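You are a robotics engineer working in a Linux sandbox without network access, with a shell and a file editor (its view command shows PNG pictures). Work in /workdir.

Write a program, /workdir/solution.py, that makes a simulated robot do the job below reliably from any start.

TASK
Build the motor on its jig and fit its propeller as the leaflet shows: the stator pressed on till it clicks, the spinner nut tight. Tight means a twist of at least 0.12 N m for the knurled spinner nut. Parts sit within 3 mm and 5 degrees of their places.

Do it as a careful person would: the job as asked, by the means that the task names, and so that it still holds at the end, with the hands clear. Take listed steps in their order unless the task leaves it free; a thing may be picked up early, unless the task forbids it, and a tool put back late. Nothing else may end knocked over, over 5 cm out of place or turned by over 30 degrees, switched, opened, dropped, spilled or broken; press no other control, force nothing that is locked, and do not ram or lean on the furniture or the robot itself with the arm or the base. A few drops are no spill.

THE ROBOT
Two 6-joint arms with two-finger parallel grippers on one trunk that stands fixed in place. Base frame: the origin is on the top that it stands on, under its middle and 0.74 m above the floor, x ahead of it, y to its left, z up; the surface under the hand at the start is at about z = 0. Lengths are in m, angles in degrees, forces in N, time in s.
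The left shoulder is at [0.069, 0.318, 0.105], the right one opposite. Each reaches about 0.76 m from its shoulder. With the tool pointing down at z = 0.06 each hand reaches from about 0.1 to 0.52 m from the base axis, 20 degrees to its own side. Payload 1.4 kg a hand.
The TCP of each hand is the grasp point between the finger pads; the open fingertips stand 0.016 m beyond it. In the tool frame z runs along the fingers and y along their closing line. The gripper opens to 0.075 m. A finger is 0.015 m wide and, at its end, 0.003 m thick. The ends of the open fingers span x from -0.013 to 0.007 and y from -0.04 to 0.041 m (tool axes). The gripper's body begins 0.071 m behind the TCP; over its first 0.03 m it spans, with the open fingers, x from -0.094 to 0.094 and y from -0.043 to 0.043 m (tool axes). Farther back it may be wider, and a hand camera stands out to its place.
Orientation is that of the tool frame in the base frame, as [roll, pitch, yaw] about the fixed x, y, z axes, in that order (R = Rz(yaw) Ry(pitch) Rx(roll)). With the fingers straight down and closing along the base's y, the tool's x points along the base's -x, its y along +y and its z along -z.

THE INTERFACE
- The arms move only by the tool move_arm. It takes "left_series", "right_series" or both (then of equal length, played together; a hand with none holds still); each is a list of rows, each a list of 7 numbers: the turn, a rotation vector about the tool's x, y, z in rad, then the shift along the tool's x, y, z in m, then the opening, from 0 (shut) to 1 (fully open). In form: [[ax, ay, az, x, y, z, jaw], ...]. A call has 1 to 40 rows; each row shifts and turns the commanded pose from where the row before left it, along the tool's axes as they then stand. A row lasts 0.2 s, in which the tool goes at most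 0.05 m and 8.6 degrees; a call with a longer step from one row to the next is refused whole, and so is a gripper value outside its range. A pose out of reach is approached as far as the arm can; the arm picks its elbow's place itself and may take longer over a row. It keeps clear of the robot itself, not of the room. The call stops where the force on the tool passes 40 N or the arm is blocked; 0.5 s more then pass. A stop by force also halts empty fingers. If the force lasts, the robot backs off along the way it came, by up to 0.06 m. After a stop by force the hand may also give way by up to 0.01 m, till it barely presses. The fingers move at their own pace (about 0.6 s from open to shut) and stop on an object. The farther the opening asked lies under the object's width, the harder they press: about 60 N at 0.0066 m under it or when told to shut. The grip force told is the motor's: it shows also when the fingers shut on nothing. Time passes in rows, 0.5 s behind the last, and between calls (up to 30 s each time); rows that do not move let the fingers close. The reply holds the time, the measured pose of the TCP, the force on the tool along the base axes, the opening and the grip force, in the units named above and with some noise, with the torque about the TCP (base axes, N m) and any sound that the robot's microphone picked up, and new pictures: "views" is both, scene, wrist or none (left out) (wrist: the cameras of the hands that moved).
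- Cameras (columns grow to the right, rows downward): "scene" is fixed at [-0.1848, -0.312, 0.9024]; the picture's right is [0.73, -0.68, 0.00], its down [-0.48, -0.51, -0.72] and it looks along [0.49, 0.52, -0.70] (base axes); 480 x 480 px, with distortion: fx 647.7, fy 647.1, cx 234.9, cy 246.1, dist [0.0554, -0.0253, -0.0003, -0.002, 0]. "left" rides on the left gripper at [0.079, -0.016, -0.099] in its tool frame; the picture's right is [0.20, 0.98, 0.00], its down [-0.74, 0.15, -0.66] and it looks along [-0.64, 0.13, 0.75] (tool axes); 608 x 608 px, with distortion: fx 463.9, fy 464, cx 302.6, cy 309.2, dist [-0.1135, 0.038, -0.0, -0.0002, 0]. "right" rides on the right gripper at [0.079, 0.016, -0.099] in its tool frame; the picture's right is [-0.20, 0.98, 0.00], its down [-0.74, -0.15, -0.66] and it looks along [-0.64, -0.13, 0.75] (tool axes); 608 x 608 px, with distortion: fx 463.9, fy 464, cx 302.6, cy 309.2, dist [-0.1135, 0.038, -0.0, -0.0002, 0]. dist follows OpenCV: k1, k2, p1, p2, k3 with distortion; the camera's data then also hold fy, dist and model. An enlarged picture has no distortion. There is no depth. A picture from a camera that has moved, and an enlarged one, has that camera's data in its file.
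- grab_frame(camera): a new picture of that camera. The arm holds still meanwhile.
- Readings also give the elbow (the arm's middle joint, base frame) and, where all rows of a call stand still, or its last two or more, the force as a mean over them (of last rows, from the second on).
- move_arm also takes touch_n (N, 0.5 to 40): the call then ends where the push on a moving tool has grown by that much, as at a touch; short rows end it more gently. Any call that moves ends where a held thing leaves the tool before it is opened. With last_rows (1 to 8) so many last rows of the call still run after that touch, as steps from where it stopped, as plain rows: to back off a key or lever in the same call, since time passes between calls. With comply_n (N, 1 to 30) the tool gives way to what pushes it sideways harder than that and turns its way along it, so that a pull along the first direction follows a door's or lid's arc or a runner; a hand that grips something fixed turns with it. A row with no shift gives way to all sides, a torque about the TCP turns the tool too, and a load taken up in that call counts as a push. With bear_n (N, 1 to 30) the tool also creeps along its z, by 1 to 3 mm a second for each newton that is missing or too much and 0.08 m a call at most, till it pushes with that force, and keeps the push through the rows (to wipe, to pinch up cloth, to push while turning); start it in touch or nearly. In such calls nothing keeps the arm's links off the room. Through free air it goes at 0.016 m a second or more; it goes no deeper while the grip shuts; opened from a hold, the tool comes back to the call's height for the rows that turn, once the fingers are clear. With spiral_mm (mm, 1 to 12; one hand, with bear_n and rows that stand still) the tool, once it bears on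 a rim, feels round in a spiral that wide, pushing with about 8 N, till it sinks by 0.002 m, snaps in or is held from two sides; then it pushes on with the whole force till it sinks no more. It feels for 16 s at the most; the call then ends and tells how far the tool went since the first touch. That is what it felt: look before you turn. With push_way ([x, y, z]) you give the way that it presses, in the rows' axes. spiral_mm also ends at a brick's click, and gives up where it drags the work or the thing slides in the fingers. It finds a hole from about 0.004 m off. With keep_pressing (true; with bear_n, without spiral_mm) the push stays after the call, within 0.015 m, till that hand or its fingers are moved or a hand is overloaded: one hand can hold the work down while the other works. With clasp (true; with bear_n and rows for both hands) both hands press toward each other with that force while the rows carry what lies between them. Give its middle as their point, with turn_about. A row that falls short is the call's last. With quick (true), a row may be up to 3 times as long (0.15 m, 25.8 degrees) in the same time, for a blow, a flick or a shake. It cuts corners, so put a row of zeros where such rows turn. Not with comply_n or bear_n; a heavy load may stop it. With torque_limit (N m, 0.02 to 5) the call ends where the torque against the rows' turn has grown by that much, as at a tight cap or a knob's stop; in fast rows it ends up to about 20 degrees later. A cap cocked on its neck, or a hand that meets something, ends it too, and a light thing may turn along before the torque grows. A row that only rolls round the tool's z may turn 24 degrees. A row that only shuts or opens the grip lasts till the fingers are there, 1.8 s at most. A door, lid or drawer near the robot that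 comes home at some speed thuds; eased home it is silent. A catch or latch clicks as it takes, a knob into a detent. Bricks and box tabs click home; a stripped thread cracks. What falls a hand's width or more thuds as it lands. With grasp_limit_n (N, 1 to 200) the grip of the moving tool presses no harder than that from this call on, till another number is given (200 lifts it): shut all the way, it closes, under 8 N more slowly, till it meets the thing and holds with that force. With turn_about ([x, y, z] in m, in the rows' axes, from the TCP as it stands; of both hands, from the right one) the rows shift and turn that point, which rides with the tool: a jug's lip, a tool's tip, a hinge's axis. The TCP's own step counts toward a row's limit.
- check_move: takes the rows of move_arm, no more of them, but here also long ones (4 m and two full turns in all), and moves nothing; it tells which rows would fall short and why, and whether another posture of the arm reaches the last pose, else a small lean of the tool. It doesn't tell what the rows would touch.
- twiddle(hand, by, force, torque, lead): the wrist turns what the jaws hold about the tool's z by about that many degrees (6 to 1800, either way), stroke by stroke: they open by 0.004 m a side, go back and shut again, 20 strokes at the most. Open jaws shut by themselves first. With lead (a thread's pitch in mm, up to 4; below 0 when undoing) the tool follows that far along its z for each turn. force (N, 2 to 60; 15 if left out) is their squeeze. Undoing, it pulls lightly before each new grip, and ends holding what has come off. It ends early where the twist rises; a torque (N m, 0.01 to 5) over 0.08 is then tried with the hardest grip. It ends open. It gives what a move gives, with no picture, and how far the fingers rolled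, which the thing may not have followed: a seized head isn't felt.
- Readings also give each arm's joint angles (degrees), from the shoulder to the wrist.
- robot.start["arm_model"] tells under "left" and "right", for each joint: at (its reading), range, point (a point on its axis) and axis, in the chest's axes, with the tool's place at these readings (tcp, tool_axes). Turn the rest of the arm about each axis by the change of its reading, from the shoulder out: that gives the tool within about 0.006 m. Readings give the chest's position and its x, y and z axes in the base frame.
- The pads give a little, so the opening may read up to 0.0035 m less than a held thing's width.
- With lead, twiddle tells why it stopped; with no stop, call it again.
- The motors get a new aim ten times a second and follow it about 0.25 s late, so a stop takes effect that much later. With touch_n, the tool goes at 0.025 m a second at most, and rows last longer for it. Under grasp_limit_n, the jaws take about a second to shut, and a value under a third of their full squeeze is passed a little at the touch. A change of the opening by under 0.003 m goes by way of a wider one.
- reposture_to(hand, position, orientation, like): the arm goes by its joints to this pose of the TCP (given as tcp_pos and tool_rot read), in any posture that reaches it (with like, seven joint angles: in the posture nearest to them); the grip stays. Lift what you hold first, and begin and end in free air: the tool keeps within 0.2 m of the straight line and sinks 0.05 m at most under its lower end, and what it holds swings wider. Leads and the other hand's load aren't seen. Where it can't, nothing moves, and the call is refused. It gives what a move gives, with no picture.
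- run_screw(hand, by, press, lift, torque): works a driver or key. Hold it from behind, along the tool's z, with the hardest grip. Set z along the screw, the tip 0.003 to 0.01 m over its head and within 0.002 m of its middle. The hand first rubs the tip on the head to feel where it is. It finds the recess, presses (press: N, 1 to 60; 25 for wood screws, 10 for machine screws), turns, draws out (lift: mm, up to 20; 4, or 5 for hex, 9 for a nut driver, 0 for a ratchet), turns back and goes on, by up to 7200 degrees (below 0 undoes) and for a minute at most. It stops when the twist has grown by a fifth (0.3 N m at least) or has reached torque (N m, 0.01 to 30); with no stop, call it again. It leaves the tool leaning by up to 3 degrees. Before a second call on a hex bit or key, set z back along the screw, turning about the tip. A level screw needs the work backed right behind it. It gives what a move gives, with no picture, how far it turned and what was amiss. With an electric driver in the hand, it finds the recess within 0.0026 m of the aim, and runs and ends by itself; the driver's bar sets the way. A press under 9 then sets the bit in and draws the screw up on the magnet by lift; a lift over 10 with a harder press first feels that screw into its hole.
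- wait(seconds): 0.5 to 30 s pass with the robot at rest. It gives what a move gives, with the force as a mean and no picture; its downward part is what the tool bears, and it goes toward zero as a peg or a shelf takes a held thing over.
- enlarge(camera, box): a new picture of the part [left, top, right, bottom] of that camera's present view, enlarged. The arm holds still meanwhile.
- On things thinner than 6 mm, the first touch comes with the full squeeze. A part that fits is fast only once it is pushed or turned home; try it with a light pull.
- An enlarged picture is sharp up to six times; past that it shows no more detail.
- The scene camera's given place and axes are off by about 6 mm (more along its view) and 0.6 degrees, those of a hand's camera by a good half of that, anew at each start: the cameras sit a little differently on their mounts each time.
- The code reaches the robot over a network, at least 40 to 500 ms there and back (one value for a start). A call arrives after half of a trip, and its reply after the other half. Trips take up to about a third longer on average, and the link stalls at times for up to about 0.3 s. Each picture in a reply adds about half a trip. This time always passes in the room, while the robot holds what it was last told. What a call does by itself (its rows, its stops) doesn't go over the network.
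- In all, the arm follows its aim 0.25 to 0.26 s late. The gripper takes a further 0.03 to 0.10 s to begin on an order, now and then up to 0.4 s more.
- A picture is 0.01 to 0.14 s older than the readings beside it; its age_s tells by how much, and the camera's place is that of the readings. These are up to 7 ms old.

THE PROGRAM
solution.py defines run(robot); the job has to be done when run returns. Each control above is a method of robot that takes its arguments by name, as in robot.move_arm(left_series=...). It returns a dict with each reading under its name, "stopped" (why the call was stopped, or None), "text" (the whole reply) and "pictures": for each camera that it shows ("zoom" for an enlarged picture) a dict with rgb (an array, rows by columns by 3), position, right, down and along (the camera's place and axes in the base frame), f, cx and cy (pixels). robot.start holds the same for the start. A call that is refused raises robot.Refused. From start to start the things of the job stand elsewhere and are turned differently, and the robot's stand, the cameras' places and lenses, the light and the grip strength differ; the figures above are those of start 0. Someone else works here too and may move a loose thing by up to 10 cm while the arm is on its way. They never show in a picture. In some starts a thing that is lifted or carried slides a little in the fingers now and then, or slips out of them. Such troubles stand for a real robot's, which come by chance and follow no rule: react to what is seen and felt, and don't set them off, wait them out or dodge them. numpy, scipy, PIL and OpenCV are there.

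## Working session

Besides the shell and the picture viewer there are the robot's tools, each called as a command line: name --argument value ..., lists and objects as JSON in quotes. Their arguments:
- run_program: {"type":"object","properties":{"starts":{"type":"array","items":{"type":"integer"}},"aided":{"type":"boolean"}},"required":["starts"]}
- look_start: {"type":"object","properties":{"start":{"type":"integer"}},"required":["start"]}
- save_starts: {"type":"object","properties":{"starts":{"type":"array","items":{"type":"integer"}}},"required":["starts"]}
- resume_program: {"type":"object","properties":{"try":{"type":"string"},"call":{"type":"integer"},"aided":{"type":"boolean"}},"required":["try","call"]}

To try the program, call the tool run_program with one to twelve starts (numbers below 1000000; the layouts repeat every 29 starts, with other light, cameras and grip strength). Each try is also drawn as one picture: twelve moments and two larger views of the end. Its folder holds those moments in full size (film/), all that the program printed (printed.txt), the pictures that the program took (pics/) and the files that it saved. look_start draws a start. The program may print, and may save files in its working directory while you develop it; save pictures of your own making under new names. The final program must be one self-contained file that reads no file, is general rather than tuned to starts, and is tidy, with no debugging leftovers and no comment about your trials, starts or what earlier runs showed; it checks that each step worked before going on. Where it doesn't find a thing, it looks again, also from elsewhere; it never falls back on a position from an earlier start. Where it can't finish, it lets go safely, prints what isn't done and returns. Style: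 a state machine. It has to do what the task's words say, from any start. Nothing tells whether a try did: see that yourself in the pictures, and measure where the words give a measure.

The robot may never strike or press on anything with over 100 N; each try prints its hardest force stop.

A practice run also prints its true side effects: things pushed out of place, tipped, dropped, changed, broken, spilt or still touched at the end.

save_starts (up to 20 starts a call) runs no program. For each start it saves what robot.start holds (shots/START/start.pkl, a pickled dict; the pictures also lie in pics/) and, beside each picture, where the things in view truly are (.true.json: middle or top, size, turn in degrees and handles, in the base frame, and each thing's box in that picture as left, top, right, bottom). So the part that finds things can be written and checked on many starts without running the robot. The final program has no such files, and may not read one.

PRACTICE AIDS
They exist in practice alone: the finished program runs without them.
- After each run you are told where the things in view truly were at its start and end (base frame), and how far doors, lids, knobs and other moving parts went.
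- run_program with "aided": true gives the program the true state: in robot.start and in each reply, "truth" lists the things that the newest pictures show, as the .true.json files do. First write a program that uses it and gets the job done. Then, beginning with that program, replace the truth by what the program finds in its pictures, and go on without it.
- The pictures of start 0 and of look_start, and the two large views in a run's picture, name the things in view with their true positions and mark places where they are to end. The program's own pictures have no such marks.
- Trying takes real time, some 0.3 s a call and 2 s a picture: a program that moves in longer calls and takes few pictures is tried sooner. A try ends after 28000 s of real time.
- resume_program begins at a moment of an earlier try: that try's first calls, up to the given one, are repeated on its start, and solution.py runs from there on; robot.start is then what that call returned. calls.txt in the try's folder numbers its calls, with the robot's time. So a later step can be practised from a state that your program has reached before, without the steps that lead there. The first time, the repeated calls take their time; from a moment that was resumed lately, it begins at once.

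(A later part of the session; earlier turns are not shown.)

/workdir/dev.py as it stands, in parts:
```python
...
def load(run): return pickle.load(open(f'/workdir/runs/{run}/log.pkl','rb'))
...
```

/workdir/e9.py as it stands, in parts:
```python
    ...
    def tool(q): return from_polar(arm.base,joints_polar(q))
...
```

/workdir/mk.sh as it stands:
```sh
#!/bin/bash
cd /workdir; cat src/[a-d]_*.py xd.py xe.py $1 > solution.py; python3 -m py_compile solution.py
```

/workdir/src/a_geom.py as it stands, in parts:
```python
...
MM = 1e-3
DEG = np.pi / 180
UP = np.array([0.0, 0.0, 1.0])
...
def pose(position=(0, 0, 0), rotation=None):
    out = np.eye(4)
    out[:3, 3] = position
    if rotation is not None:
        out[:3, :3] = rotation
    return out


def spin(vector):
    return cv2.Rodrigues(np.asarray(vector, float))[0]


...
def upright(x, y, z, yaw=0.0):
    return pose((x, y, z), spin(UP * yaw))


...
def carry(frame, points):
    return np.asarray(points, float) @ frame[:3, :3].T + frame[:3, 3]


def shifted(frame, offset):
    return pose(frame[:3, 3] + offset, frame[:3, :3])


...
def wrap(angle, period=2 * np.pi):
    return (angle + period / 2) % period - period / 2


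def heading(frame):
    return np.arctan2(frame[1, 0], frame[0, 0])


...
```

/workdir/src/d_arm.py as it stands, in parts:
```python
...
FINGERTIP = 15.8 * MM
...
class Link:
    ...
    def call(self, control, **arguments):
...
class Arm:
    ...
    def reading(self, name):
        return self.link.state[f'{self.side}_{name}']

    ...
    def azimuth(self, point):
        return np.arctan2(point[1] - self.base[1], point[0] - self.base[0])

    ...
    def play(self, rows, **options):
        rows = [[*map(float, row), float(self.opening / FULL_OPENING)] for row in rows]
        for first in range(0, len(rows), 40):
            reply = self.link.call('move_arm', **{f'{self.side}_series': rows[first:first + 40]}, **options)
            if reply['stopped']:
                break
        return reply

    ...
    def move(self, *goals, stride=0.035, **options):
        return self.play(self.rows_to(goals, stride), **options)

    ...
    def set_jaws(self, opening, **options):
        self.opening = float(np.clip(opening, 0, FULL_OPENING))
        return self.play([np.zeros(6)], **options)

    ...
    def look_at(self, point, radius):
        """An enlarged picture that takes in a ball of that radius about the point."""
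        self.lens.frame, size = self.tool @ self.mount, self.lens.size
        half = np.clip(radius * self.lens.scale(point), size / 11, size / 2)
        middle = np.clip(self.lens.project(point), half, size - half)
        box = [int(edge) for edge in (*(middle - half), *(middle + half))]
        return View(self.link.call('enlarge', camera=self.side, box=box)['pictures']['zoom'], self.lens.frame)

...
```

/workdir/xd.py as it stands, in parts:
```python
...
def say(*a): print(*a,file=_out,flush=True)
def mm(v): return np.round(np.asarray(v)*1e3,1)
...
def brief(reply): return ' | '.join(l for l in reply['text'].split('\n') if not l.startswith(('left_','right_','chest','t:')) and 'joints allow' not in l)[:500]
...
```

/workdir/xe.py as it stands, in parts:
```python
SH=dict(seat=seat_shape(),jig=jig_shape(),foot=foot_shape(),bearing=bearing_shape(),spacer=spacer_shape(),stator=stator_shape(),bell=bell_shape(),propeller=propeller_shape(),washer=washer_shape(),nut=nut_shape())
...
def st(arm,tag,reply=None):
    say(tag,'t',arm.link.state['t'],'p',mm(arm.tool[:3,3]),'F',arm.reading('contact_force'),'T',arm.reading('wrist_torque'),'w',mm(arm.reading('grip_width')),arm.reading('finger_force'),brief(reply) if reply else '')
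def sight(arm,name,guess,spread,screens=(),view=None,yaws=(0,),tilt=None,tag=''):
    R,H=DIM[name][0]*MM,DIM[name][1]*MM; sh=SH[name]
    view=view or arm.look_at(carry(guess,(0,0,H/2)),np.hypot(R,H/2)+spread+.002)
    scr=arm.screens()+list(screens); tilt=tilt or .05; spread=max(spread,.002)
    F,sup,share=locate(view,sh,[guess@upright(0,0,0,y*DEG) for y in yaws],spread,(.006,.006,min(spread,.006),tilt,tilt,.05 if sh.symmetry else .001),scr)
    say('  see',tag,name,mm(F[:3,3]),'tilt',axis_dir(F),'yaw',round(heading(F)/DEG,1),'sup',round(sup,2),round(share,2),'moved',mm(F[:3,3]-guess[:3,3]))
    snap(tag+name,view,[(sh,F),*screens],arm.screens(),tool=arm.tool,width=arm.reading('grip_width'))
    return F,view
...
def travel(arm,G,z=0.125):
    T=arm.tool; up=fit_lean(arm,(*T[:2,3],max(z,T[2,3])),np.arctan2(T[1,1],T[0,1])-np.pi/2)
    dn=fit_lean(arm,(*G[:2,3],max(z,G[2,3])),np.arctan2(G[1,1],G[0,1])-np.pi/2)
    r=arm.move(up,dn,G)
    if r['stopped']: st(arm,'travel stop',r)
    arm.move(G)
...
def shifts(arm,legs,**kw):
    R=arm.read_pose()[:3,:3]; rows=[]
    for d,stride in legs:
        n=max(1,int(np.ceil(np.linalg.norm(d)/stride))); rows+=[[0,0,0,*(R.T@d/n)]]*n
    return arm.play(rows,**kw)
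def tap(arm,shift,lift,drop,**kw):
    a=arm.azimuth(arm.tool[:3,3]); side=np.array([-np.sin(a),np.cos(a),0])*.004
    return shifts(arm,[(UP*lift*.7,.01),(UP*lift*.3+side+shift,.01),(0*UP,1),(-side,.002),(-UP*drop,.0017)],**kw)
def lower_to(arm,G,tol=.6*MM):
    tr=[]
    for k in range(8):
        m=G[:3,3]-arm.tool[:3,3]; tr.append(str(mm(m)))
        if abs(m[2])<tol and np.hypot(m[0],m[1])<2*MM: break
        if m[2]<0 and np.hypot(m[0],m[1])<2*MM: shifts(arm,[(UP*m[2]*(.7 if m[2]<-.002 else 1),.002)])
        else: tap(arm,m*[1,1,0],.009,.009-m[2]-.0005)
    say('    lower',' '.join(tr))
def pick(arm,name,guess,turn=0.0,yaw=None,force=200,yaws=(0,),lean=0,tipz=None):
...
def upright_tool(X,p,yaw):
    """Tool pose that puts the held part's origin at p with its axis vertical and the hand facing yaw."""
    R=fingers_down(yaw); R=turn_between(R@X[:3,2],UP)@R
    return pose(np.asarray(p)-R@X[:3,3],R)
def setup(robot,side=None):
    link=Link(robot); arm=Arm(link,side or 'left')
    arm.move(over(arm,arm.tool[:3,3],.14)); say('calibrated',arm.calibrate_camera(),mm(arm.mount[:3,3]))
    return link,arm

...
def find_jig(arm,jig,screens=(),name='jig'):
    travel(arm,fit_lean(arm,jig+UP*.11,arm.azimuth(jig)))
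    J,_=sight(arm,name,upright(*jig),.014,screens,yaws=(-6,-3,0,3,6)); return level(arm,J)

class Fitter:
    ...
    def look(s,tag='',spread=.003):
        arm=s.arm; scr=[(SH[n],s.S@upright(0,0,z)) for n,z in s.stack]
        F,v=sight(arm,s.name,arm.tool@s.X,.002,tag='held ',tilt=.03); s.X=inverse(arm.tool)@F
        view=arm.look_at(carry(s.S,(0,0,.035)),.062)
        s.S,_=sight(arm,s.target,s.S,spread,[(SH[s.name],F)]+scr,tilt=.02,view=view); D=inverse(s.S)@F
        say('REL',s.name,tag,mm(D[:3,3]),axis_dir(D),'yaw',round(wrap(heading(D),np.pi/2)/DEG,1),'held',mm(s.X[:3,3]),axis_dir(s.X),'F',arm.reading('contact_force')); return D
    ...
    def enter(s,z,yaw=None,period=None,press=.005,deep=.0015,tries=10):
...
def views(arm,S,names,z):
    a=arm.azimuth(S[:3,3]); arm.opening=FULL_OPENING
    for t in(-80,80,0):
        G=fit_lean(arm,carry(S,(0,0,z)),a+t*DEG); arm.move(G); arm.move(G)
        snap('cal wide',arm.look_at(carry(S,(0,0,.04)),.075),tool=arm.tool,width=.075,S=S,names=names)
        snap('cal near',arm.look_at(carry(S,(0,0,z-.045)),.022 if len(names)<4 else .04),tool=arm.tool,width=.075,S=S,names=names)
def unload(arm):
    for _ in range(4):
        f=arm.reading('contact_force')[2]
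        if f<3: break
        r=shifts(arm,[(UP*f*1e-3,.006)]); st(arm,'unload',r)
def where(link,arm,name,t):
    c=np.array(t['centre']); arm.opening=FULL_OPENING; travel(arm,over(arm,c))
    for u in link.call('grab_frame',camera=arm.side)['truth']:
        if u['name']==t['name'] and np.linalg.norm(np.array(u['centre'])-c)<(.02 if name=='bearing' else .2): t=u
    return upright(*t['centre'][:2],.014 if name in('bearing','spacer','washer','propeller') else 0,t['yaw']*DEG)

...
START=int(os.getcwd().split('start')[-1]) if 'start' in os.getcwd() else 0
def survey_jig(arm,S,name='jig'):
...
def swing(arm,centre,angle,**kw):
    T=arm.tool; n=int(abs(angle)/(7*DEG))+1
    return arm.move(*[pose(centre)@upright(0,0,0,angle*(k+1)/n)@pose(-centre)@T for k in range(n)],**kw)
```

```bash
cd /workdir && awk '/===== bearing/{c++} c==2' runs/017_start0/out.txt | sed -n 1,12p | cut -c1-200; for s in 0 29 58; do echo "#### $s"; grep -E "^REL stator|^  held" runs/017_start$s/out.txt | cut -c1-200; done
```

```text
===== bearing
  see  bearing [373.2 607.9  14.8] tilt [ 0.  -0.9] yaw 0.0 sup 0.97 1.0 moved [ 5.2 -5.1  0.8]
  see  bearing [374.7 606.3  14.8] tilt [ 0.1 -0.9] yaw 0.0 sup 0.97 1.0 moved [ 1.5 -1.5  0. ]
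    lower [-0.2  0.2 -1.1] [-0.4 -0.1 -0.1]
  see  bearing [375.  606.4  14.8] tilt [ 0.1 -0.9] yaw 0.0 sup 0.97 1.0 moved [ 0.3  0.1 -0. ]
  in tool [ 0.2 -0.  20.1]
shut t 132.6 p [374.9 606.   36.3] F [-0.8, -0.6, -0.2] T [0.01, 0.0, -0.02] w 0.0 44.9 
lifted t 134.0 p [374.3 604.8  51.1] F [-0.4, 1.0, 0.7] T [-0.03, -0.02, -0.01] w 0.0 44.6 
  see held  bearing [374.1 606.6  23.1] tilt [-0.2 -1. ] yaw 0.0 sup 0.25 0.72 moved [-0.4  1.6 -6.5]
  held [-0.3  1.4 28.1] axis [-0.9 -0.6]
  see held  bearing [335.  291.   71.4] tilt [0.5 0. ] yaw -47.3 sup 0.18 0.7 moved [ 1.2 -2.2 -1.1]
  see  seat [334.2 293.1  -0.6] tilt [-0.1  0.4] yaw -0.4 sup 0.8 0.84 moved [-0.   1.3  0.5]
#### 0
  held [ 0.5  0.3 31.8] axis [-2.7 -0.7]
  held [-2.9 -0.  19.7] axis [ 0.8 -0.3]
  held [-0.4  0.2 21.1] axis [ 0.4 -1.6]
  held [-0.3  1.4 28.1] axis [-0.9 -0.6]
  held [ 0.4 -0.1 18.6] axis [0.2 0.4]
REL stator arrive [ 0.5 -1.1 74.7] [-0.1 -0.1] yaw 16.6 held [ 0.3 -0.1 18.6] [0.2 0.4] F [0.7, 0.3, 0.5]
REL stator hover [ 0.5  1.6 65.5] [ 0.  -0.4] yaw 16.9 held [ 0.3 -0.  18.6] [0.2 0.3] F [-0.3, 0.3, 0.4]
REL stator tap0  [-0.4  0.2 62.5] [ 0.1 -0.4] yaw 16.8 held [ 0.3 -0.  18.7] [0.3 0.3] F [0.0, 1.1, 4.5]
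REL stator tap1  [ 0.  -0.3 62.5] [ 0.1 -0.5] yaw 16.7 held [ 0.3 -0.  18.6] [0.2 0.3] F [0.2, 0.1, 4.4]
REL stator tap2  [ 0.7 -0.4 62.4] [ 0.  -0.4] yaw 16.7 held [ 0.3 -0.  18.7] [0.2 0.3] F [1.5, 0.5, 3.8]
REL stator tap3  [ 0.8 -0.1 62.4] [ 0.  -0.4] yaw 16.7 held [ 0.3 -0.  18.7] [0.2 0.3] F [1.0, 1.1, 3.4]
REL stator tap4  [ 0.4 -0.7 62.4] [ 0.2 -0.5] yaw 16.8 held [ 0.3 -0.  18.7] [0.3 0.3] F [2.2, -0.4, 3.4]
REL stator tap5  [ 0.6 -0.7 62.5] [ 0.4 -0.4] yaw 16.7 held [ 0.3 -0.  18.6] [0.2 0.3] F [0.9, 0.4, 3.9]
REL stator tap6  [ 1.4 -0.8 62.5] [ 0.2 -0.4] yaw 16.6 held [ 0.3 -0.  18.6] [0.2 0.3] F [2.1, 0.8, 4.4]
REL stator tap7  [-0.3 -0.2 62.6] [ 0.6 -0.5] yaw 16.7 held [ 0.3 -0.  18.7] [0.3 0.2] F [0.9, 0.3, 3.3]
REL stator tap8  [ 1.7 -0.2 62.5] [ 0.2 -0.4] yaw 16.7 held [ 0.3 -0.  18.7] [0.2 0.3] F [0.0, 0.6, 3.2]
REL stator tap9  [-0.7 -0.4 62.7] [ 0.6 -0.2] yaw 16.6 held [ 0.4 -0.1 18.6] [0.2 0.4] F [2.9, 0.9, 3.6]
REL stator tap10  [ 0.2 -0.5 62.5] [ 0.4 -0.5] yaw 16.7 held [ 0.3 -0.  18.7] [0.2 0.2] F [-1.2, 0.5, 3.1]
REL stator tap11  [ 0.2 -0.5 62.6] [ 0.4 -0.5] yaw 16.5 held [ 0.3 -0.  18.6] [0.2 0.2] F [-0.7, -0.1, 1.0]
REL stator tap12  [ 0.7 -0.3 62.5] [ 0.3 -0.4] yaw 16.5 held [ 0.3 -0.  18.6] [0.2 0.3] F [0.5, 0.4, 2.7]
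REL stator tap13  [ 0.2  0.  60.6] [ 0.4 -0.5] yaw 16.5 held [ 0.4 -0.  18.6] [0.2 0.3] F [-0.7, 0.3, -0.4]
REL stator  [ 0.   0.  45.8] [ 0.1 -0.4] yaw 16.3 held [ 0.4 -0.  18.5] [0.2 0.3] F [1.3, 0.2, 5.4]
REL stator  [ 0.  -0.  45.7] [-0.1 -0.2] yaw 16.1 held [ 0.5 -0.1 18.5] [-0.   0.3] F [1.7, 0.6, 8.8]
  held [ 0.5  0.2 29.7] axis [ 0.  -0.5]
  held [ 0.2  0.1 16.6] axis [1.4 0.1]
  held [ 0.9 -0.  17.7] axis [1.1 0.6]
  held [-1.1  0.  22.7] axis [-0.8  0.1]
#### 29
  held [ 1.4  0.3 27.3] axis [-2.6 -0.7]
  held [ 2.  -0.  20.1] axis [ 0.1 -0. ]
  held [-0.1  0.1 20.1] axis [ 0.4 -0.3]
  held [-0.1  0.  19.6] axis [-1.  -0.8]
  held [-0.3 -0.  19.7] axis [0.4 0.2]
REL stator arrive [ 0.2 -1.9 74.5] [ 0.1 -0.1] yaw 16.5 held [-0.4 -0.  19.8] [0.5 0.2] F [-0.2, 0.1, -0.6]
REL stator hover [-0.  3. 68.] [-0.1 -0.2] yaw 16.7 held [-0.4  0.  19.8] [0.5 0.2] F [0.6, 0.2, 0.5]
REL stator tap0  [ 0.5  0.8 62.4] [-0.4 -0.2] yaw 16.7 held [-0.4  0.  19.8] [0.5 0.1] F [2.3, 0.8, 3.9]
REL stator tap1  [ 0.7 -0.8 62.5] [-0.4 -0.2] yaw 16.7 held [-0.4  0.  19.8] [0.4 0.1] F [1.7, 1.1, 3.4]
REL stator tap2  [ 0.2 -0.6 62.4] [-0.2 -0.1] yaw 16.4 held [-0.4  0.  19.8] [0.5 0.1] F [2.2, 0.2, 4.1]
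REL stator tap3  [-0.4 -0.5 62.4] [-0.4 -0.3] yaw 16.5 held [-0.4  0.  19.8] [0.5 0.1] F [2.3, -0.4, 3.0]
REL stator tap4  [ 1.1  0.1 62.5] [-0.5 -0.2] yaw 16.6 held [-0.4  0.  19.8] [0.4 0.1] F [-0.4, 1.1, 2.7]
REL stator tap5  [ 0.4 -0.7 62.4] [-0.3 -0.2] yaw 16.6 held [-0.4  0.  19.8] [0.4 0.1] F [2.0, -0.7, 3.2]
REL stator tap6  [-0.1  0.  62.4] [-0.2 -0.2] yaw 16.7 held [-0.4  0.  19.8] [0.5 0.1] F [1.8, 0.6, 3.4]
REL stator tap7  [ 0.3 -0.8 62.5] [-0.2 -0.2] yaw 16.6 held [-0.4  0.  19.8] [0.4 0.1] F [1.5, 0.9, 2.9]
REL stator tap8  [ 0.3 -0.8 62.4] [-0.3 -0.3] yaw 16.6 held [-0.4  0.  19.8] [0.4 0.1] F [1.5, 1.2, 2.5]
REL stator tap9  [ 0.6 -0.7 62.4] [-0.3 -0.3] yaw 16.6 held [-0.4  0.  19.8] [0.4 0.1] F [0.1, 0.3, 2.4]
REL stator tap10  [ 0.3 -0.4 62.4] [-0.2 -0.2] yaw 16.5 held [-0.4  0.  19.8] [0.4 0.1] F [1.9, 0.4, 3.5]
REL stator tap11  [ 0.4 -0.4 62.5] [-0.3 -0.3] yaw 16.4 held [-0.3  0.  19.8] [0.4 0. ] F [1.4, 0.1, 2.5]
REL stator tap12  [ 0.4 -0.3 62.4] [-0.3 -0.2] yaw 16.5 held [-0.4  0.  19.8] [0.4 0.1] F [-1.4, -0.6, 2.2]
REL stator tap13  [-0.2 -0.9 62.4] [-0.2 -0.2] yaw 16.4 held [-0.3  0.  19.8] [0.4 0.1] F [0.7, 0.4, 0.8]
REL stator tap14  [-0.3 -0.8 62.5] [-0.2 -0.2] yaw 16.6 held [-0.3  0.  19.8] [0.4 0.1] F [0.0, -0.2, -0.1]
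REL stator tap15  [ 1.7 -0.6 62.9] [-0.3 -0.3] yaw 16.7 held [-0.3  0.  19.8] [0.4 0.1] F [-1.3, 0.6, 0.8]
REL stator  [ 1.6 -0.7 62.5] [-0.3 -0.3] yaw 16.7 held [-0.3  0.  19.8] [0.4 0.1] F [2.6, 0.1, 5.5]
REL stator  [ 1.5 -0.7 62.6] [-0.9 -0.3] yaw 16.7 held [-0.3 -0.  19.7] [0.3 0.1] F [2.5, 0.7, 9.9]
  held [-0.7  0.4 28.8] axis [-0.1 -0.8]
  held [ 1.6  0.2 16.5] axis [1.1 0.3]
#### 58
  held [ 1.2  0.2 33.1] axis [-2.6 -0.3]
  held [-0.2  0.  19.1] axis [ 0.3 -0.4]
  held [-0.4  0.3 19.8] axis [ 0.6 -1.9]
  held [-1.9 -0.  16.4] axis [-0.4 -0.5]
  held [ 1.7 -0.  18.4] axis [-0.7  0.6]
REL stator arrive [-0.4  0.2 75.3] [0.2 0.2] yaw 16.2 held [ 1.6 -0.  18.5] [-0.6  0.6] F [0.0, 0.1, 0.9]
REL stator hover [ 1.3  0.3 67.1] [0.3 0.1] yaw 16.2 held [ 1.6 -0.  18.5] [-0.7  0.5] F [-0.1, 1.6, 0.2]
REL stator tap0  [-1.5 -0.1 62.7] [ 0.6 -0.2] yaw 16.3 held [ 1.6  0.  18.4] [-0.7  0.5] F [3.0, 0.7, 5.9]
REL stator tap1  [-0.4 -0.3 58.6] [0.2 0. ] yaw 16.3 held [ 1.6 -0.  18.4] [-0.7  0.5] F [0.4, 0.4, 0.0]
REL stator  [-0.2 -0.1 45.9] [0.2 0.1] yaw 16.0 held [ 1.7 -0.  18.3] [-0.8  0.6] F [1.0, 0.2, 5.3]
REL stator  [ 0.6  0.1 45.2] [ 0.  -0.9] yaw 16.1 held [ 1.   0.2 19. ] [-0.6 -0.4] F [4.7, -0.3, 10.5]
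  held [ 1.2  0.2 30.3] axis [-0.2 -0.2]
  held [ 1.3  0.2 17. ] axis [1.3 0.2]
  held [ 1.   0.4 16.8] axis [ 2.  -5.5]
  held [-0.5  0.  22.1] axis [ 0.9 -0.4]
```

```bash
cd /workdir && cat > t13.py <<'EOF'
import json,glob,numpy as np
def things(s):
    T={}
    for f in glob.glob(f'shots/{s}/pics/*.true.json'):
        for t in json.load(open(f))['things']: T[(t['name'],tuple(t['centre'][:2]))]=t
    return list(T.values())
if __name__=='__main__':
  B=np.array([[.06,.3],[.06,-.3]])
  for s in range(20):
    T=things(s); out=[]
    P=[t for t in T if 'propeller' in t['name']]
    if P:
        a=np.radians(P[0]['yaw']+90); R=np.array([[np.cos(a),-np.sin(a)],[np.sin(a),np.cos(a)]]); jig=np.array(P[0]['centre'][:2])+R@[-.06,.27]
        out.append(f"jig({jig[0]:.2f},{jig[1]:.2f}) a{np.degrees(a):.0f} "+'/'.join(f'{d*100:.0f}' for d in np.linalg.norm(B-jig,axis=1)))
    for n in('foot','bearing','stator','bell','propeller','washer','nut','leaflet'):
        for t in T:
            if n in t['name']:
                c=np.array(t['centre'][:2]); out.append(f"{n[:4]}"+(f"({c[0]:.2f},{c[1]:.2f})" if n in('foot','stator','bell','nut','leaflet') else ' ')+'/'.join(f'{d*100:.0f}' for d in np.linalg.norm(B-c,axis=1))+(f"t{t['tilt']}" if t['tilt'] and n!='leaflet' else ''))
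    print(s,' '.join(out))
EOF
python3 t13.py
```

```text
0 jig(0.33,0.30) a0 27/66 foot(0.28,0.70)46/102 bear 44/96 bear 37/87 stat(0.22,0.23)17/55 bell(0.29,0.45)28/79 prop 42/47 wash 35/82 nut(0.47,0.10)45/57
1 jig(0.28,-0.10) a0 46/30 foot(0.03,0.14)17/44 bear 27/57 bear 32/48 stat(0.24,0.12)25/46 bell(0.15,-0.11)42/21 prop 73/29 wash 35/44 nut(0.21,-0.39)70/17 leaf(0.49,-0.17)64/45
2 jig(0.33,-0.05) a0 44/37 foot(0.17,0.05)27/37 bear 31/64 bear 34/55 stat(0.35,0.05)38/46 bell(0.51,-0.26)71/45 prop 70/33 wash 36/51 nut(0.25,-0.15)49/24 leaf(0.60,0.07)59/66
3 jig(0.28,0.25) a0 22/59 foot(0.12,0.58)29/88 bear 36/89 bear 30/80 stat(0.41,0.56)43/92 bell(0.40,0.17)36/58 prop 42/39 wash 28/75 nut(0.39,0.23)34/63
4 jig(0.33,-0.05) a0 44/37 foot(0.24,0.07)29/42 bear 31/63t38 bear 35/53 stat(0.16,-0.21)52/13 bell(0.47,-0.06)55/47 prop 70/33 wash 36/51 nut(0.34,-0.16)54/31 leaf(0.65,-0.06)69/63
5 jig(0.33,0.05) a0 37/44 foot(0.14,0.16)16/47 bear 31/73 bear 31/64 stat(0.19,-0.04)37/29 bell(0.30,0.18)27/54 prop 61/34 wash 32/59 nut(0.34,-0.32)68/28 leaf(0.61,0.06)60/66
6 jig(0.28,-0.10) a0 46/30 foot(0.02,0.12)18/42 bear 27/57 bear 32/48 stat(0.13,-0.02)33/29 bell(0.25,-0.24)57/20 prop 73/29 wash 35/44 nut(0.35,-0.21)59/30 leaf(0.56,-0.01)59/57
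7 jig(0.33,0.10) a0 33/48 foot(0.15,0.12)20/43 bear 33/78 bear 31/68 stat(0.43,0.07)44/52 bell(0.53,-0.20)69/48 prop 57/35 wash 31/64 nut(0.40,-0.00)46/45 leaf(0.60,0.16)56/71
8 jig(0.33,-0.15) a0 52/31 foot(0.21,0.11)24/44 bear 34/56 bear 38/48 stat(0.17,-0.21)53/14 bell(0.45,-0.09)55/44 prop 79/35 wash 43/43 leaf(0.64,-0.20)76/58
9 jig(0.23,0.20) a0 20/53 foot(0.12,0.51)22/81 bear 30/84 bear 23/74 stat(0.28,0.62)39/95 bell(0.35,-0.01)43/41 prop 43/32 wash 22/69 nut(0.28,0.09)31/45 leaf(0.50,0.33)44/77
10 jig(0.33,-0.15) a0 52/31 foot(0.28,-0.03)39/35 bear 34/56 bear 39/47 stat(0.16,-0.03)34/29 bell(0.17,-0.14)45/19 prop 79/35 wash 43/43 nut(0.16,-0.49)80/22 leaf(0.55,-0.19)69/51
11 jig(0.33,0.05) a0 37/44 foot(0.20,0.12)22/44 bear 31/73 bear 31/64 stat(0.18,-0.07)39/26 bell(0.23,-0.26)58/17 prop 61/34 wash 32/59 nut(0.33,-0.16)53/30 leaf(0.58,0.01)60/61
12 jig(0.33,0.20) a0 29/57 foot(0.23,0.57)32/89 bear 37/87 bear 33/77 stat(0.23,0.31)17/64 bell(0.45,-0.01)49/48 prop 49/40 wash 31/73 nut(0.19,-0.04)37/29 leaf(0.60,0.16)56/71
13 jig(0.34,0.09) a-45 35/48 foot(0.42,0.40)37/79 bear 53/78 bear 46/68 stat(0.32,0.22)27/59 bell(0.39,0.17)36/58 prop 47/20 wash 44/63 nut(0.10,0.07)23/37 leaf(0.43,-0.16)59/40
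14 jig(0.33,-0.05) a0 44/37 foot(0.25,0.18)22/52 bear 31/63t34 bear 34/55 stat(0.42,-0.13)56/40 bell(0.19,-0.05)37/28 prop 70/33 wash 36/51 nut(0.34,-0.20)57/30 leaf(0.56,-0.12)65/54
15 jig(0.28,0.20) a0 24/55 foot(0.16,0.48)21/78 bear 33/85 bear 28/75 stat(0.14,0.38)11/68 bell(0.10,-0.03)33/27 prop 46/36 wash 26/71 nut(0.40,0.11)39/53 leaf(0.56,0.10)53/64
16 jig(0.33,-0.05) a0 44/37 foot(0.17,-0.05)37/27 bear 31/64 bear 34/55 bell(0.46,-0.24)67/40 prop 70/33 wash 36/51 nut(0.23,-0.15)48/23 leaf(0.62,0.06)61/66
17 jig(0.33,0.05) a0 37/44 foot(0.20,0.16)20/48 bear 31/73 bear 31/64 stat(0.28,-0.05)41/33 bell(0.14,-0.01)32/30 prop 61/34 wash 32/61t30 nut(0.23,-0.29)62/17 leaf(0.58,0.02)59/61
18 jig(0.33,0.25) a0 27/61 foot(0.10,0.56)27/86 bear 41/92 bear 35/83 stat(0.19,0.21)16/53 bell(0.18,0.07)26/39 prop 46/43 wash 33/77 nut(0.45,0.12)43/57
19 jig(0.28,0.25) a0 22/59 foot(0.42,0.49)41/87 bear 37/90 bear 30/80 stat(0.16,0.45)18/76 bell(0.41,0.27)35/67 prop 42/39 wash 29/77t27 nut(0.19,-0.07)39/27
```

```bash
cd /workdir
cat > e14.py <<'EOF'
def pivot(arm,centre,rotvec,shift,n,**kw):
    T=arm.tool
    return arm.move(*[pose(centre+shift*(k+1)/n,spin(rotvec*(k+1)/n))@pose(-centre)@T for k in range(n)],**kw)
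def hook(f,z,low,tilt,side,d=.002):
    arm=f.arm; yaw=arm.azimuth(f.S[:3,3]); axis=np.cross(UP,low); top=carry(f.S,(0,0,z))
    def goal(h):
        c=top+UP*h+low*d+axis*side
        return pose(c,spin(axis*tilt))@pose(-c)@upright_tool(f.X,c,yaw)
    arm.move(goal(.010)); arm.move(goal(.010)); D=f.look('above')
    top=carry(f.S,(0,0,z)); m=goal(.005)[:3,3]-arm.tool[:3,3]; tap(arm,m*[1,1,0],.004,.004-m[2]); D=f.look('hover')
    top=carry(f.S,(0,0,z)); m=goal(0)[:3,3]-arm.tool[:3,3]; r=tap(arm,m*[1,1,0]*.8,.004,.004-m[2]+.004); D=f.look('touch')
    r=shifts(arm,[(-low*(d+.005)-UP*.002,.001)]); D=f.look('slid')
    r=pivot(arm,(arm.tool@f.X)[:3,3],-axis*tilt,-UP*.002+low*.002,5); D=f.look('level'); return D
def run(robot):
    T={t['name'].split()[-1]:t for t in robot.start['truth']}
    jig=np.array(T['propeller']['centre'])+[-0.06,0.27,-0.019]; V=START//29
    link,arm=setup(robot); S=find_jig(arm,jig); S=survey_jig(arm,S); stack=[]
    def release(w,up,F=None):
        unload(arm); r=arm.set_jaws(w); st(arm,'open',r); arm.move(shifted(arm.tool,UP*up))
    def bear(f,n):
        r=arm.play([np.zeros(6)]*8,bear_n=n); st(arm,f'bear {n}',r); return f.look()
    def tr(tag):
        r=link.call('grab_frame',camera=arm.side); out={t['name'].split()[-1]:t for t in r['truth']}
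        say('TR',tag,'roll',arm.reading('joint angles')[-1],' '.join(f"{n[:4]}:z{out[n]['centre'][2]*1e3:.0f},yaw{out[n]['yaw']:.0f},t{out[n]['tilt']}" for n in('bell','propeller','washer','nut') if n in out and np.hypot(*(np.array(out[n]['centre'])-jig)[:2])<.03),'F',arm.reading('contact_force'),'T',arm.reading('wrist_torque')[2])
        return out
    say('===== foot'); g=where(link,arm,'foot',T['foot']); az=arm.azimuth(g[:3,3])
    f=Fitter(arm,'foot',pick(arm,'foot',g,yaw=az+wrap(heading(g)-az,np.pi/4),yaws=(-6,-3,0,3,6)),S,target='jig')
    f.enter(.043,period=(np.pi/2,0),press=.007,deep=.003); bear(f,4); release(.04,.03); S=f.S
    for name,y in(('bearing',.209),('spacer',.261),('bearing',.313)):
        say('=====',name)
        f=Fitter(arm,name,pick(arm,name,upright(jig[0]+.04,jig[1]+y,.014),tipz=.0028 if name=='bearing' else .004),S)
        f.enter(.063,deep=.001,tries=4); S=f.S; release(.026,.025)
    say('===== stator'); g=where(link,arm,'stator',T['stator'])
    f=Fitter(arm,'stator',pick(arm,'stator',g,yaws=(-6,-3,0,3,6)),S)
    az=arm.azimuth(jig); travel(arm,f.goal(.078,az)); f.look('arrive',.006); rng=np.random.default_rng(V)
    for k in range(16):
        way=az+[0,np.pi/2,np.pi,-np.pi/2][k%4]; side=rng.uniform(-1,1)*MM; tilt=[5,7,4][V]*DEG
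        say('HOOK',k%4,mm(side)); D=hook(f,.0625,np.array([np.cos(way),np.sin(way),0]),tilt,side)
        if k>=7 and D[2,3]<.061: break
        shifts(arm,[(UP*.018,.003)])
    bear(f,5); bear(f,10); release(.06,.04); stack=[('stator',.046)]
    say('===== bell'); g=where(link,arm,'bell',T['bell'])
    f=Fitter(arm,'bell',pick(arm,'bell',g,yaws=range(0,60,5)),S,stack)
    f.enter(.065,press=.012,deep=.008); bear(f,3); zb=bear(f,7)[2,3]; tr('bell on')
    for n in (3,15,28):
        bear(f,n)
        for a in (-20,20):
            r=swing(arm,f.S[:3,3],a*DEG,bear_n=n); tr(f'bell turned {a} bear {n}')
    release(.07,.055); stack+=[('bell',zb)]
    say('===== prop',zb); g=where(link,arm,'propeller',T['propeller']); g=upright(*g[:3,3],0)
    f=Fitter(arm,'propeller',pick(arm,'propeller',g,yaw=-np.pi/2,yaws=(-4,),tipz=.003),S,stack)
    f.enter(zb+.053,yaw=-np.pi/2+heading(S),press=.007,deep=.004); bear(f,3); zp=bear(f,5)[2,3]; tr('prop on')
    release(.035,.04); stack+=[('propeller',zp)]
    say('===== washer',zp)
    f=Fitter(arm,'washer',pick(arm,'washer',upright(jig[0]+.04,jig[1]+.157,.014),tipz=.0015),S,stack)
    f.enter(zb+.053,press=.007,deep=.004); bear(f,3); zw=bear(f,5)[2,3]; release(.035,.03); stack+=[('washer',zw)]
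    say('===== nut',zw); g=where(link,arm,'nut',T['nut'])
    f=Fitter(arm,'nut',pick(arm,'nut',g,tipz=.006),S,stack)
    f.enter(zb+.053,press=.005,deep=-.002,tries=5); tr('nut on')
    angle=100; n=15; tight=0; last=tr('')['bell']['yaw']
    for k in range(16):
        c=(arm.tool@f.X)[:3,3]; arm.play([np.zeros(6)]*5,bear_n=n)
        parts=4 if tight else 1
        for j in range(parts):
            r=swing(arm,c,-angle/parts*DEG,bear_n=n,**(dict(torque_limit=[.08,.12,.16,.22][j]) if tight==2 else {})); say(brief(r)) if r['stopped'] else 0
            out=tr(f'stroke bear {n}')
        if abs(wrap(out['bell']['yaw']-last,360))>40 or tight: tight+=1; n=28
        last=out['bell']['yaw']
        unload(arm); arm.set_jaws(.034)
        if tight==3: break
        angle=200; swing(arm,c,(arm.azimuth(jig)+100*DEG-(np.arctan2(arm.tool[1,1],arm.tool[0,1])-np.pi/2)+np.pi/2)%(2*np.pi)-np.pi/2)
        f.S,_=sight(arm,'seat',f.S,.004,view=arm.look_at(carry(f.S,(0,0,.035)),.062),screens=[(SH[n],f.S@upright(0,0,z)) for n,z in stack])
        lower_to(arm,pose(carry(f.S,(0,0,.088+.007+FINGERTIP)),arm.tool[:3,:3]),1*MM); arm.set_jaws(0); st(arm,'gripped')
    arm.set_jaws(.04); arm.move(shifted(arm.tool,UP*.03)); views(arm,f.S,['nut']*3,.15)
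EOF
./mk.sh e14.py
```

```text
(no output)
```

run_program --starts '[0,29,58]' --aided true

```text
start 0: the program ran to its end; ended at 768 s after 640 calls; force stops 0; side effects: none; picture: runs/018_start0/film.png
truly, at the start (base frame, m): motor foot middle [0.279, 0.699, 0.014], turned 156.0 degrees; ball bearing middle [0.368, 0.613, 0.017], turned -90.0 degrees; ball bearing middle [0.368, 0.509, 0.017], turned -90.0 degrees; brass spacer middle [0.368, 0.561, 0.018], turned -90.0 degrees; rotor bell middle [0.292, 0.454, 0.027], turned -116.0 degrees; black propeller middle [0.388, 0.03, 0.019], turned -90.0 degrees; red washer middle [0.368, 0.457, 0.017], turned -90.0 degrees; copper wound stator middle [0.218, 0.225, 0.007], turned -7.0 degrees; knurled spinner nut middle [0.467, 0.105, 0.013], turned 108.0 degrees; sticky notes middle [0.658, -0.17, 0.005], turned -78.0 degrees; ear defenders middle [0.618, 0.78, 0.041], turned -70.0 degrees
truly, at the end (base frame, m): motor foot middle [0.328, 0.3, 0.049], turned 90.0 degrees; rotor bell middle [0.327, 0.3, 0.064], turned -100.0 degrees; black propeller middle [0.328, 0.3, 0.077], turned -37.0 degrees; red washer middle [0.327, 0.3, 0.084], turned -43.0 degrees; copper wound stator middle [0.21, 0.305, 0.007], turned -13.0 degrees; knurled spinner nut middle [0.327, 0.3, 0.1], turned -163.0 degrees; leaflet middle [0.614, 0.332, 0.133], turned -96.0 degrees; sticky notes middle [0.658, -0.17, 0.005], turned -78.0 degrees

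start 29: the program ran to its end; ended at 780 s after 636 calls; force stops 0; side effects: none; picture: runs/018_start29/film.png
truly, at the start (base frame, m): motor foot middle [0.279, 0.699, 0.014], turned 156.0 degrees; ball bearing middle [0.368, 0.613, 0.017], turned -90.0 degrees; ball bearing middle [0.368, 0.509, 0.017], turned -90.0 degrees; brass spacer middle [0.368, 0.561, 0.018], turned -90.0 degrees; rotor bell middle [0.292, 0.454, 0.027], turned -116.0 degrees; black propeller middle [0.388, 0.03, 0.019], turned -90.0 degrees; red washer middle [0.368, 0.457, 0.017], turned -90.0 degrees; copper wound stator middle [0.218, 0.225, 0.007], turned -7.0 degrees; knurled spinner nut middle [0.467, 0.105, 0.013], turned 108.0 degrees; sticky notes middle [0.658, -0.17, 0.005], turned -78.0 degrees; ear defenders middle [0.618, 0.78, 0.041], turned -70.0 degrees
truly, at the end (base frame, m): motor foot middle [0.328, 0.3, 0.049], turned 90.0 degrees; rotor bell middle [0.328, 0.3, 0.064], turned -105.0 degrees; black propeller middle [0.328, 0.3, 0.077], turned -27.0 degrees; red washer middle [0.328, 0.3, 0.084], turned 103.0 degrees; copper wound stator middle [0.328, 0.3, 0.053], turned 16.0 degrees; knurled spinner nut middle [0.328, 0.3, 0.1], turned -169.0 degrees; leaflet middle [0.614, 0.332, 0.133], turned -96.0 degrees; sticky notes middle [0.658, -0.17, 0.005], turned -78.0 degrees

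start 58: the program ran to its end; ended at 1050 s after 779 calls; force stops 0; side effects: none; picture: runs/018_start58/film.png
truly, at the start (base frame, m): motor foot middle [0.279, 0.699, 0.014], turned 156.0 degrees; ball bearing middle [0.368, 0.613, 0.017], turned -90.0 degrees; ball bearing middle [0.368, 0.509, 0.017], turned -90.0 degrees; brass spacer middle [0.368, 0.561, 0.018], turned -90.0 degrees; rotor bell middle [0.292, 0.454, 0.027], turned -116.0 degrees; black propeller middle [0.388, 0.03, 0.019], turned -90.0 degrees; red washer middle [0.368, 0.457, 0.017], turned -90.0 degrees; copper wound stator middle [0.218, 0.225, 0.007], turned -7.0 degrees; knurled spinner nut middle [0.467, 0.105, 0.013], turned 108.0 degrees; sticky notes middle [0.658, -0.17, 0.005], turned -78.0 degrees; ear defenders middle [0.618, 0.78, 0.041], turned -70.0 degrees
truly, at the end (base frame, m): motor foot middle [0.328, 0.3, 0.049], turned 90.0 degrees; rotor bell middle [0.327, 0.299, 0.063], turned -69.0 degrees; black propeller middle [0.327, 0.299, 0.076], turned -2.0 degrees; red washer middle [0.327, 0.299, 0.084], turned -2.0 degrees; copper wound stator middle [0.328, 0.3, 0.053], turned 15.0 degrees; knurled spinner nut middle [0.327, 0.299, 0.099], turned -138.0 degrees; leaflet middle [0.614, 0.332, 0.133], turned -96.0 degrees; sticky notes middle [0.658, -0.17, 0.005], turned -78.0 degrees
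```

```bash
cd /workdir && for s in 0 29 58; do echo "#### $s"; sed -n '/===== stator/,/===== bell/p' runs/018_start$s/out.txt | grep -E "^HOOK|^REL stator (touch|slid|level)" | awk '/HOOK/{printf "\n%s %s %s",$1,$2,$3;next}{s=$0; sub(/ yaw.* F /," F",s); sub(/REL stator/,"",s); printf " |%s",s}' | sed 's/  */ /g' | cut -c1-230; echo; done; sed -n '/===== stator/,/HOOK/p' runs/018_start0/out.txt | cut -c1-200 | head -12
```

```text
#### 0

HOOK 0 0.3 | touch [-0. 0.5 58.6] [ 5.5 -0.6] F[1.2, 0.8, 2.2] | slid [-4.8 -1.4 53.9] [ 6. -1.] F[2.3, -0.7, -0.8] | level [-2.4 -0.7 53.3] [ 0.6 -0.9] F[2.8, 1.0, 1.2]
HOOK 1 -0.5 | touch [ 0.6 2.7 57.8] [-0.5 5.4] F[0.7, 1.2, 0.6] | slid [ 0.4 -3.4 54.1] [-0.2 5.3] F[0.1, 1.5, 0.8] | level [ 0. -2.6 51.1] [0.1 1.1] F[-0.4, 0.4, 0.1]
HOOK 2 -0.9 | touch [-3. -0.2 58.7] [-5.7 0.2] F[0.2, 0.5, 0.8] | slid [ 0.6 -1.5 53.9] [-4.8 0.9] F[-2.7, 0.4, -1.0] | level [-0.6 -1.2 51.9] [-0.9 1.5] F[-3.3, -0.7, -2.6]
HOOK 3 -1.0 | touch [-1.6 -1.6 58.7] [ 1. -5.2] F[0.2, 1.1, 1.7] | slid [-2. -0.6 55.6] [ 1.4 -5.6] F[-0.8, -1.0, 0.0] | level [ 0.1 1.9 53.1] [ 1.2 -1.8] F[0.4, -0.4, 0.4]
HOOK 0 0.6 | touch [-0.7 0.8 58.1] [ 4.7 -1.2] F[-0.1, -0.5, 1.0] | slid [-8.5 -1.5 49.4] [ 6.3 -1.8] F[3.5, -0.4, -0.3] | level [-8.9 -3.5 48.2] [ 1.7 -2.1] F[2.9, 0.4, 0.1]
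HOOK 1 0.8 | touch [-1.7 1.9 59.9] [-1.1 4.4] F[0.5, -0.2, 1.1] | slid [-2.2 -5.3 57.3] [-0.9 4.7] F[-0.6, 0.3, 1.0] | level [ 0.4 -5.1 54.1] [-1.1 0.9] F[0.3, 0.7, 0.9]
HOOK 2 0.2 | touch [-4.5 0.6 60.5] [-4.8 0.2] F[-0.3, 1.7, 0.3] | slid [ 0.6 0.5 54.5] [-3.8 0.1] F[-2.3, 0.3, -0.7] | level [ 1.2 2.1 53.3] [1.1 0. ] F[0.2, 0.8, 0.3]
HOOK 3 0.5 | touch [-5. -0.6 62.4] [ 1.6 -5.2] F[-0.3, -0.7, 0.8] | slid [-2.8 1.6 59.1] [ 1.4 -4.2] F[-0.7, -0.4, -0.1] | level [-1.1 -0. 56.8] [ 1.3 -0.8] F[0.9, -1.4, 0.6]

#### 29

HOOK 0 0.0 | touch [ 1.4 1.3 62.9] [ 6.3 -0.2] F[4.6, 0.9, 5.3] | slid [ 1.2 1.2 62.8] [ 4.8 -0.2] F[3.2, 0.2, 6.6] | level [ 1. 1.2 62.8] [-2.3 -0.3] F[2.7, -0.3, 7.5]
HOOK 1 0.9 | touch [ 0.1 2.2 61.7] [-0.5 6.6] F[3.1, 0.6, 4.1] | slid [ 0.3 0.3 61.2] [-0.6 6.5] F[1.8, 3.0, 4.6] | level [-0.1 -0.5 53.1] [-0.1 0. ] F[-1.2, 1.4, -1.1]
HOOK 2 -0.7 | touch [-1. 0.2 62.5] [-7.2 0.2] F[0.3, -0.1, 2.6] | slid [ 0.6 -0.1 58.7] [-7.2 0.2] F[-2.0, -0.2, -0.5] | level [ 0.5 -0.3 53.9] [-0.7 0.3] F[-3.0, 0.4, -1.8]
HOOK 3 0.9 | touch [ 0.6 -1.9 61.6] [-0.2 -7.1] F[1.3, 1.0, 5.2] | slid [ 0.3 -1.4 61.3] [-0.6 -7.3] F[1.8, -2.0, 6.1] | level [ 0.2 -1. 62.3] [-1. -0.6] F[2.0, -0.7, 8.0]
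HOOK 0 -0.4 | touch [ 2.8 -0. 61.7] [ 6.6 -0.1] F[1.6, -0.5, 2.5] | slid [ 1.8 -0.1 61.7] [ 5.2 -0.1] F[6.6, -0.2, 4.5] | level [ 1.5 -0.1 62.6] [-1.5 -0.1] F[2.5, 0.3, 6.4]
HOOK 1 -0.2 | touch [ 0.2 2.4 61.7] [-0.7 6.9] F[0.6, 1.1, 3.1] | slid [ 0.1 -0.4 57.1] [-0.5 6.5] F[0.3, 2.3, 1.2] | level [ 0.1 -0.4 54.4] [-0.3 -0.6] F[1.2, 1.4, -0.3]
HOOK 2 0.7 | touch [-2.8 -0.8 62.3] [-6.9 0.1] F[1.0, 0.7, 4.2] | slid [-1.8 -0.4 61.9] [-6.7 -0.1] F[-3.0, 1.6, 3.8] | level [-1.6 -0.5 62.5] [-0.3 -0.3] F[-2.7, 0.6, 5.7]
HOOK 3 -0.2 | touch [ 0.2 -2. 61.6] [-0.1 -6.9] F[1.5, 0.4, 4.9] | slid [ 0.1 -1.3 61.5] [-0.5 -6.7] F[1.8, -1.8, 6.9] | level [-0.1 -1.1 62.4] [-0.7 -0.2] F[0.5, -0.9, 7.6]
HOOK 0 0.1 | touch [ 2.3 0.9 62.5] [6.9 0.2] F[1.6, 0.4, 1.6] | slid [-0.3 -0. 58. ] [6.2 0.4] F[1.8, 0.4, 1.5] | level [-0.5 -0.3 53.4] [ 0.3 -0.1] F[2.6, 1.2, 0.4]

#### 58

HOOK 0 -0.5 | touch [ 2.3 0.3 62. ] [4. 0.3] F[2.3, -0.2, 3.4] | slid [ 2. 0.2 62.2] [2.7 0.3] F[4.6, 0.5, 7.7] | level [ 1.9 0.2 62.8] [-1.3 0.1] F[4.5, 0.7, 7.9]
HOOK 1 -0.4 | touch [ 1.6 3.1 62.4] [0. 4.4] F[0.3, 0.9, 1.9] | slid [ 1.3 2.4 62.4] [0.1 3.3] F[2.0, 3.3, 5.8] | level [ 1.2 2.1 62.5] [-0. 0.1] F[-0.4, 1.3, 5.3]
HOOK 2 0.6 | touch [-0.9 -1.7 63. ] [-4.3 0.3] F[1.6, 0.2, 5.5] | slid [-0.9 -1.6 62.9] [-4. 0.3] F[-2.8, 0.1, 2.9] | level [-0.9 -1.6 62.6] [-0.2 0.3] F[-2.4, -0.2, 4.5]
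HOOK 3 -0.8 | touch [-1.3 -1.3 62.9] [ 0.1 -3.6] F[3.5, -0.3, 6.8] | slid [-1.3 -1.1 62.8] [-0.3 -3.4] F[1.2, -1.0, 6.6] | level [-1.3 -1. 62.5] [-0.6 -0.1] F[0.9, -1.6, 8.5]
HOOK 0 0.2 | touch [ 2.8 0.9 62.4] [4. 0.1] F[1.8, 0.0, 4.9] | slid [ 2.6 0.8 62.4] [2.3 0.1] F[6.6, -0.5, 7.0] | level [ 2.6 0.7 62.8] [-1.4 0.1] F[4.8, 0.1, 7.9]
HOOK 1 0.5 | touch [ 0.4 3.5 62. ] [0.1 4.1] F[4.1, -0.5, 6.7] | slid [ 0.1 3. 62. ] [-0.1 3.4] F[2.0, 2.2, 8.5] | level [ 0. 2.7 62.8] [-0.4 -0.7] F[1.6, 0.7, 8.7]
HOOK 2 -0.6 | touch [-2. 0.8 62.4] [-3.9 0.5] F[2.0, 0.8, 3.6] | slid [-1.8 0.7 62.4] [-3.6 0.5] F[-2.7, 0.9, 2.3] | level [-1.9 0.6 62.6] [-0.1 0.3] F[-3.2, 1.5, 2.1]
HOOK 3 -0.9 | touch [-0.9 -2.5 62.4] [ 0.2 -3.6] F[2.1, -0.4, 3.8] | slid [-0.9 -2.3 62.3] [-0.2 -3.3] F[1.8, -2.0, 5.6] | level [-1.1 -2.2 62.6] [-0.5 0.2] F[1.1, -1.2, 8.0]
HOOK 0 -0.5 | touch [ 2.3 0.3 62.1] [4.3 0.2] F[2.8, 0.1, 4.1] | slid [ 2. 0.3 62.2] [2.9 0.2] F[2.9, 0.7, 5.2] | level [ 2. 0.2 62.7] [-1.1 0.1] F[2.7, 1.3, 5.9]
HOOK 1 0.3 | touch [ 1.4 2.9 62.4] [0.1 4.5] F[0.5, 0.1, 1.2] | slid [ 1.2 2.1 62.3] [0.2 3.2] F[1.0, 2.9, 4.5] | level [ 1.1 1.8 62.6] [ 0.2 -0.2] F[2.3, 2.1, 7.3]
HOOK 2 0.1 | touch [-2.1 -0.2 62.2] [-3.6 0.3] F[1.8, 0.4, 3.5] | slid [-2. -0.3 62.3] [-3.1 0.2] F[-3.0, 1.3, 2.5] | level [-2. -0.3 62.8] [0.7 0.2] F[-3.3, 1.0, 1.6]
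HOOK 3 -0.7 | touch [ 0.2 -2.5 63.1] [-0.2 -3.7] F[-0.2, 1.3, -0.3] | slid [-0. -2. 61.9] [-0.1 -3.9] F[2.2, -0.6, 3.6] | level [-0.1 -1.9 62.4] [-0.1 -0.4] F[0.5, -2.5, 4.7]
HOOK 0 -0.1 | touch [ 2.6 1. 62.4] [ 4. -0.4] F[2.8, -0.2, 4.8] | slid [ 2.4 0.9 62.4] [ 2.5 -0.4] F[4.6, 0.1, 5.2] | level [ 2.3 0.9 62.7] [-1. -0.4] F[4.0, -0.5, 8.3]
HOOK 1 0.3 | touch [-1.2 3.1 62.4] [0.1 3.9] F[3.2, 0.4, 4.2] | slid [-1.3 2.5 62.4] [-0.1 2.9] F[2.0, 2.9, 5.8] | level [-1.3 2.3 62.5] [-0.1 -0.2] F[3.5, 1.6, 7.1]
HOOK 2 -0.2 | touch [-0.7 -0.3 62. ] [-4. -0.1] F[1.7, 0.7, 3.1] | slid [-0.6 -0.3 62.1] [-3.5 -0.2] F[-2.9, 0.5, 2.8] | level [-0.6 -0.3 62.6] [ 0.1 -0. ] F[-3.4, 0.0, 2.2]
HOOK 3 0.3 | touch [ 0.4 -3. 62.1] [-0.5 -3.8] F[0.9, -0.6, 2.0] | slid [ 0.2 -2.4 62.1] [-0.4 -3.5] F[1.9, -2.6, 5.5] | level [ 0.1 -2.1 62.6] [-0.5 0. ] F[0.1, -1.7, 5.1]

===== stator
  see  stator [227.2 232.1   6.3] tilt [-0. -0.] yaw -4.0 sup 0.01 1.0 moved [9.2 7.1 6.3]
  see  stator [221.9 228.2  11.6] tilt [-0. -0.] yaw -4.0 sup 0.01 1.0 moved [-5.2 -3.9  5.3]
    lower [-4.3 -1.3 -3.7] [ 0.9  0.9 -2. ] [ 0.4  1.3 -0.4]
  see  stator [222. 225.   7.] tilt [-0.  0.] yaw -4.0 sup 0.02 1.0 moved [ 0.1 -3.2 -4.6]
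  in tool [-0.8 -1.5 23.7]
shut t 194.1 p [221.1 226.7  29.6] F [0.0, 1.1, 1.2] T [0.03, -0.02, -0.02] w 0.1 46.4 
lifted t 195.5 p [218.6 228.2  41.4] F [1.3, 0.0, -0.7] T [-0.03, -0.05, -0.01] w 0.1 45.6 
  see held  stator [224.1 225.5  14.2] tilt [ 0.8 -0.1] yaw -4.0 sup 0.02 0.71 moved [ 4.3 -2.1 -4.7]
  held [-6.   0.  27.3] axis [-1.   0.1]
  see held  stator [332.2 293.4  77.5] tilt [ 0.2 -0.3] yaw 21.6 sup 0.13 0.72 moved [-1.3  2.8  0.4]
  see  seat [334.4 291.8  -0.8] tilt [0.1 0.4] yaw -0.2 sup 0.77 0.63 moved [-0.3  0.2 -0.2]
```

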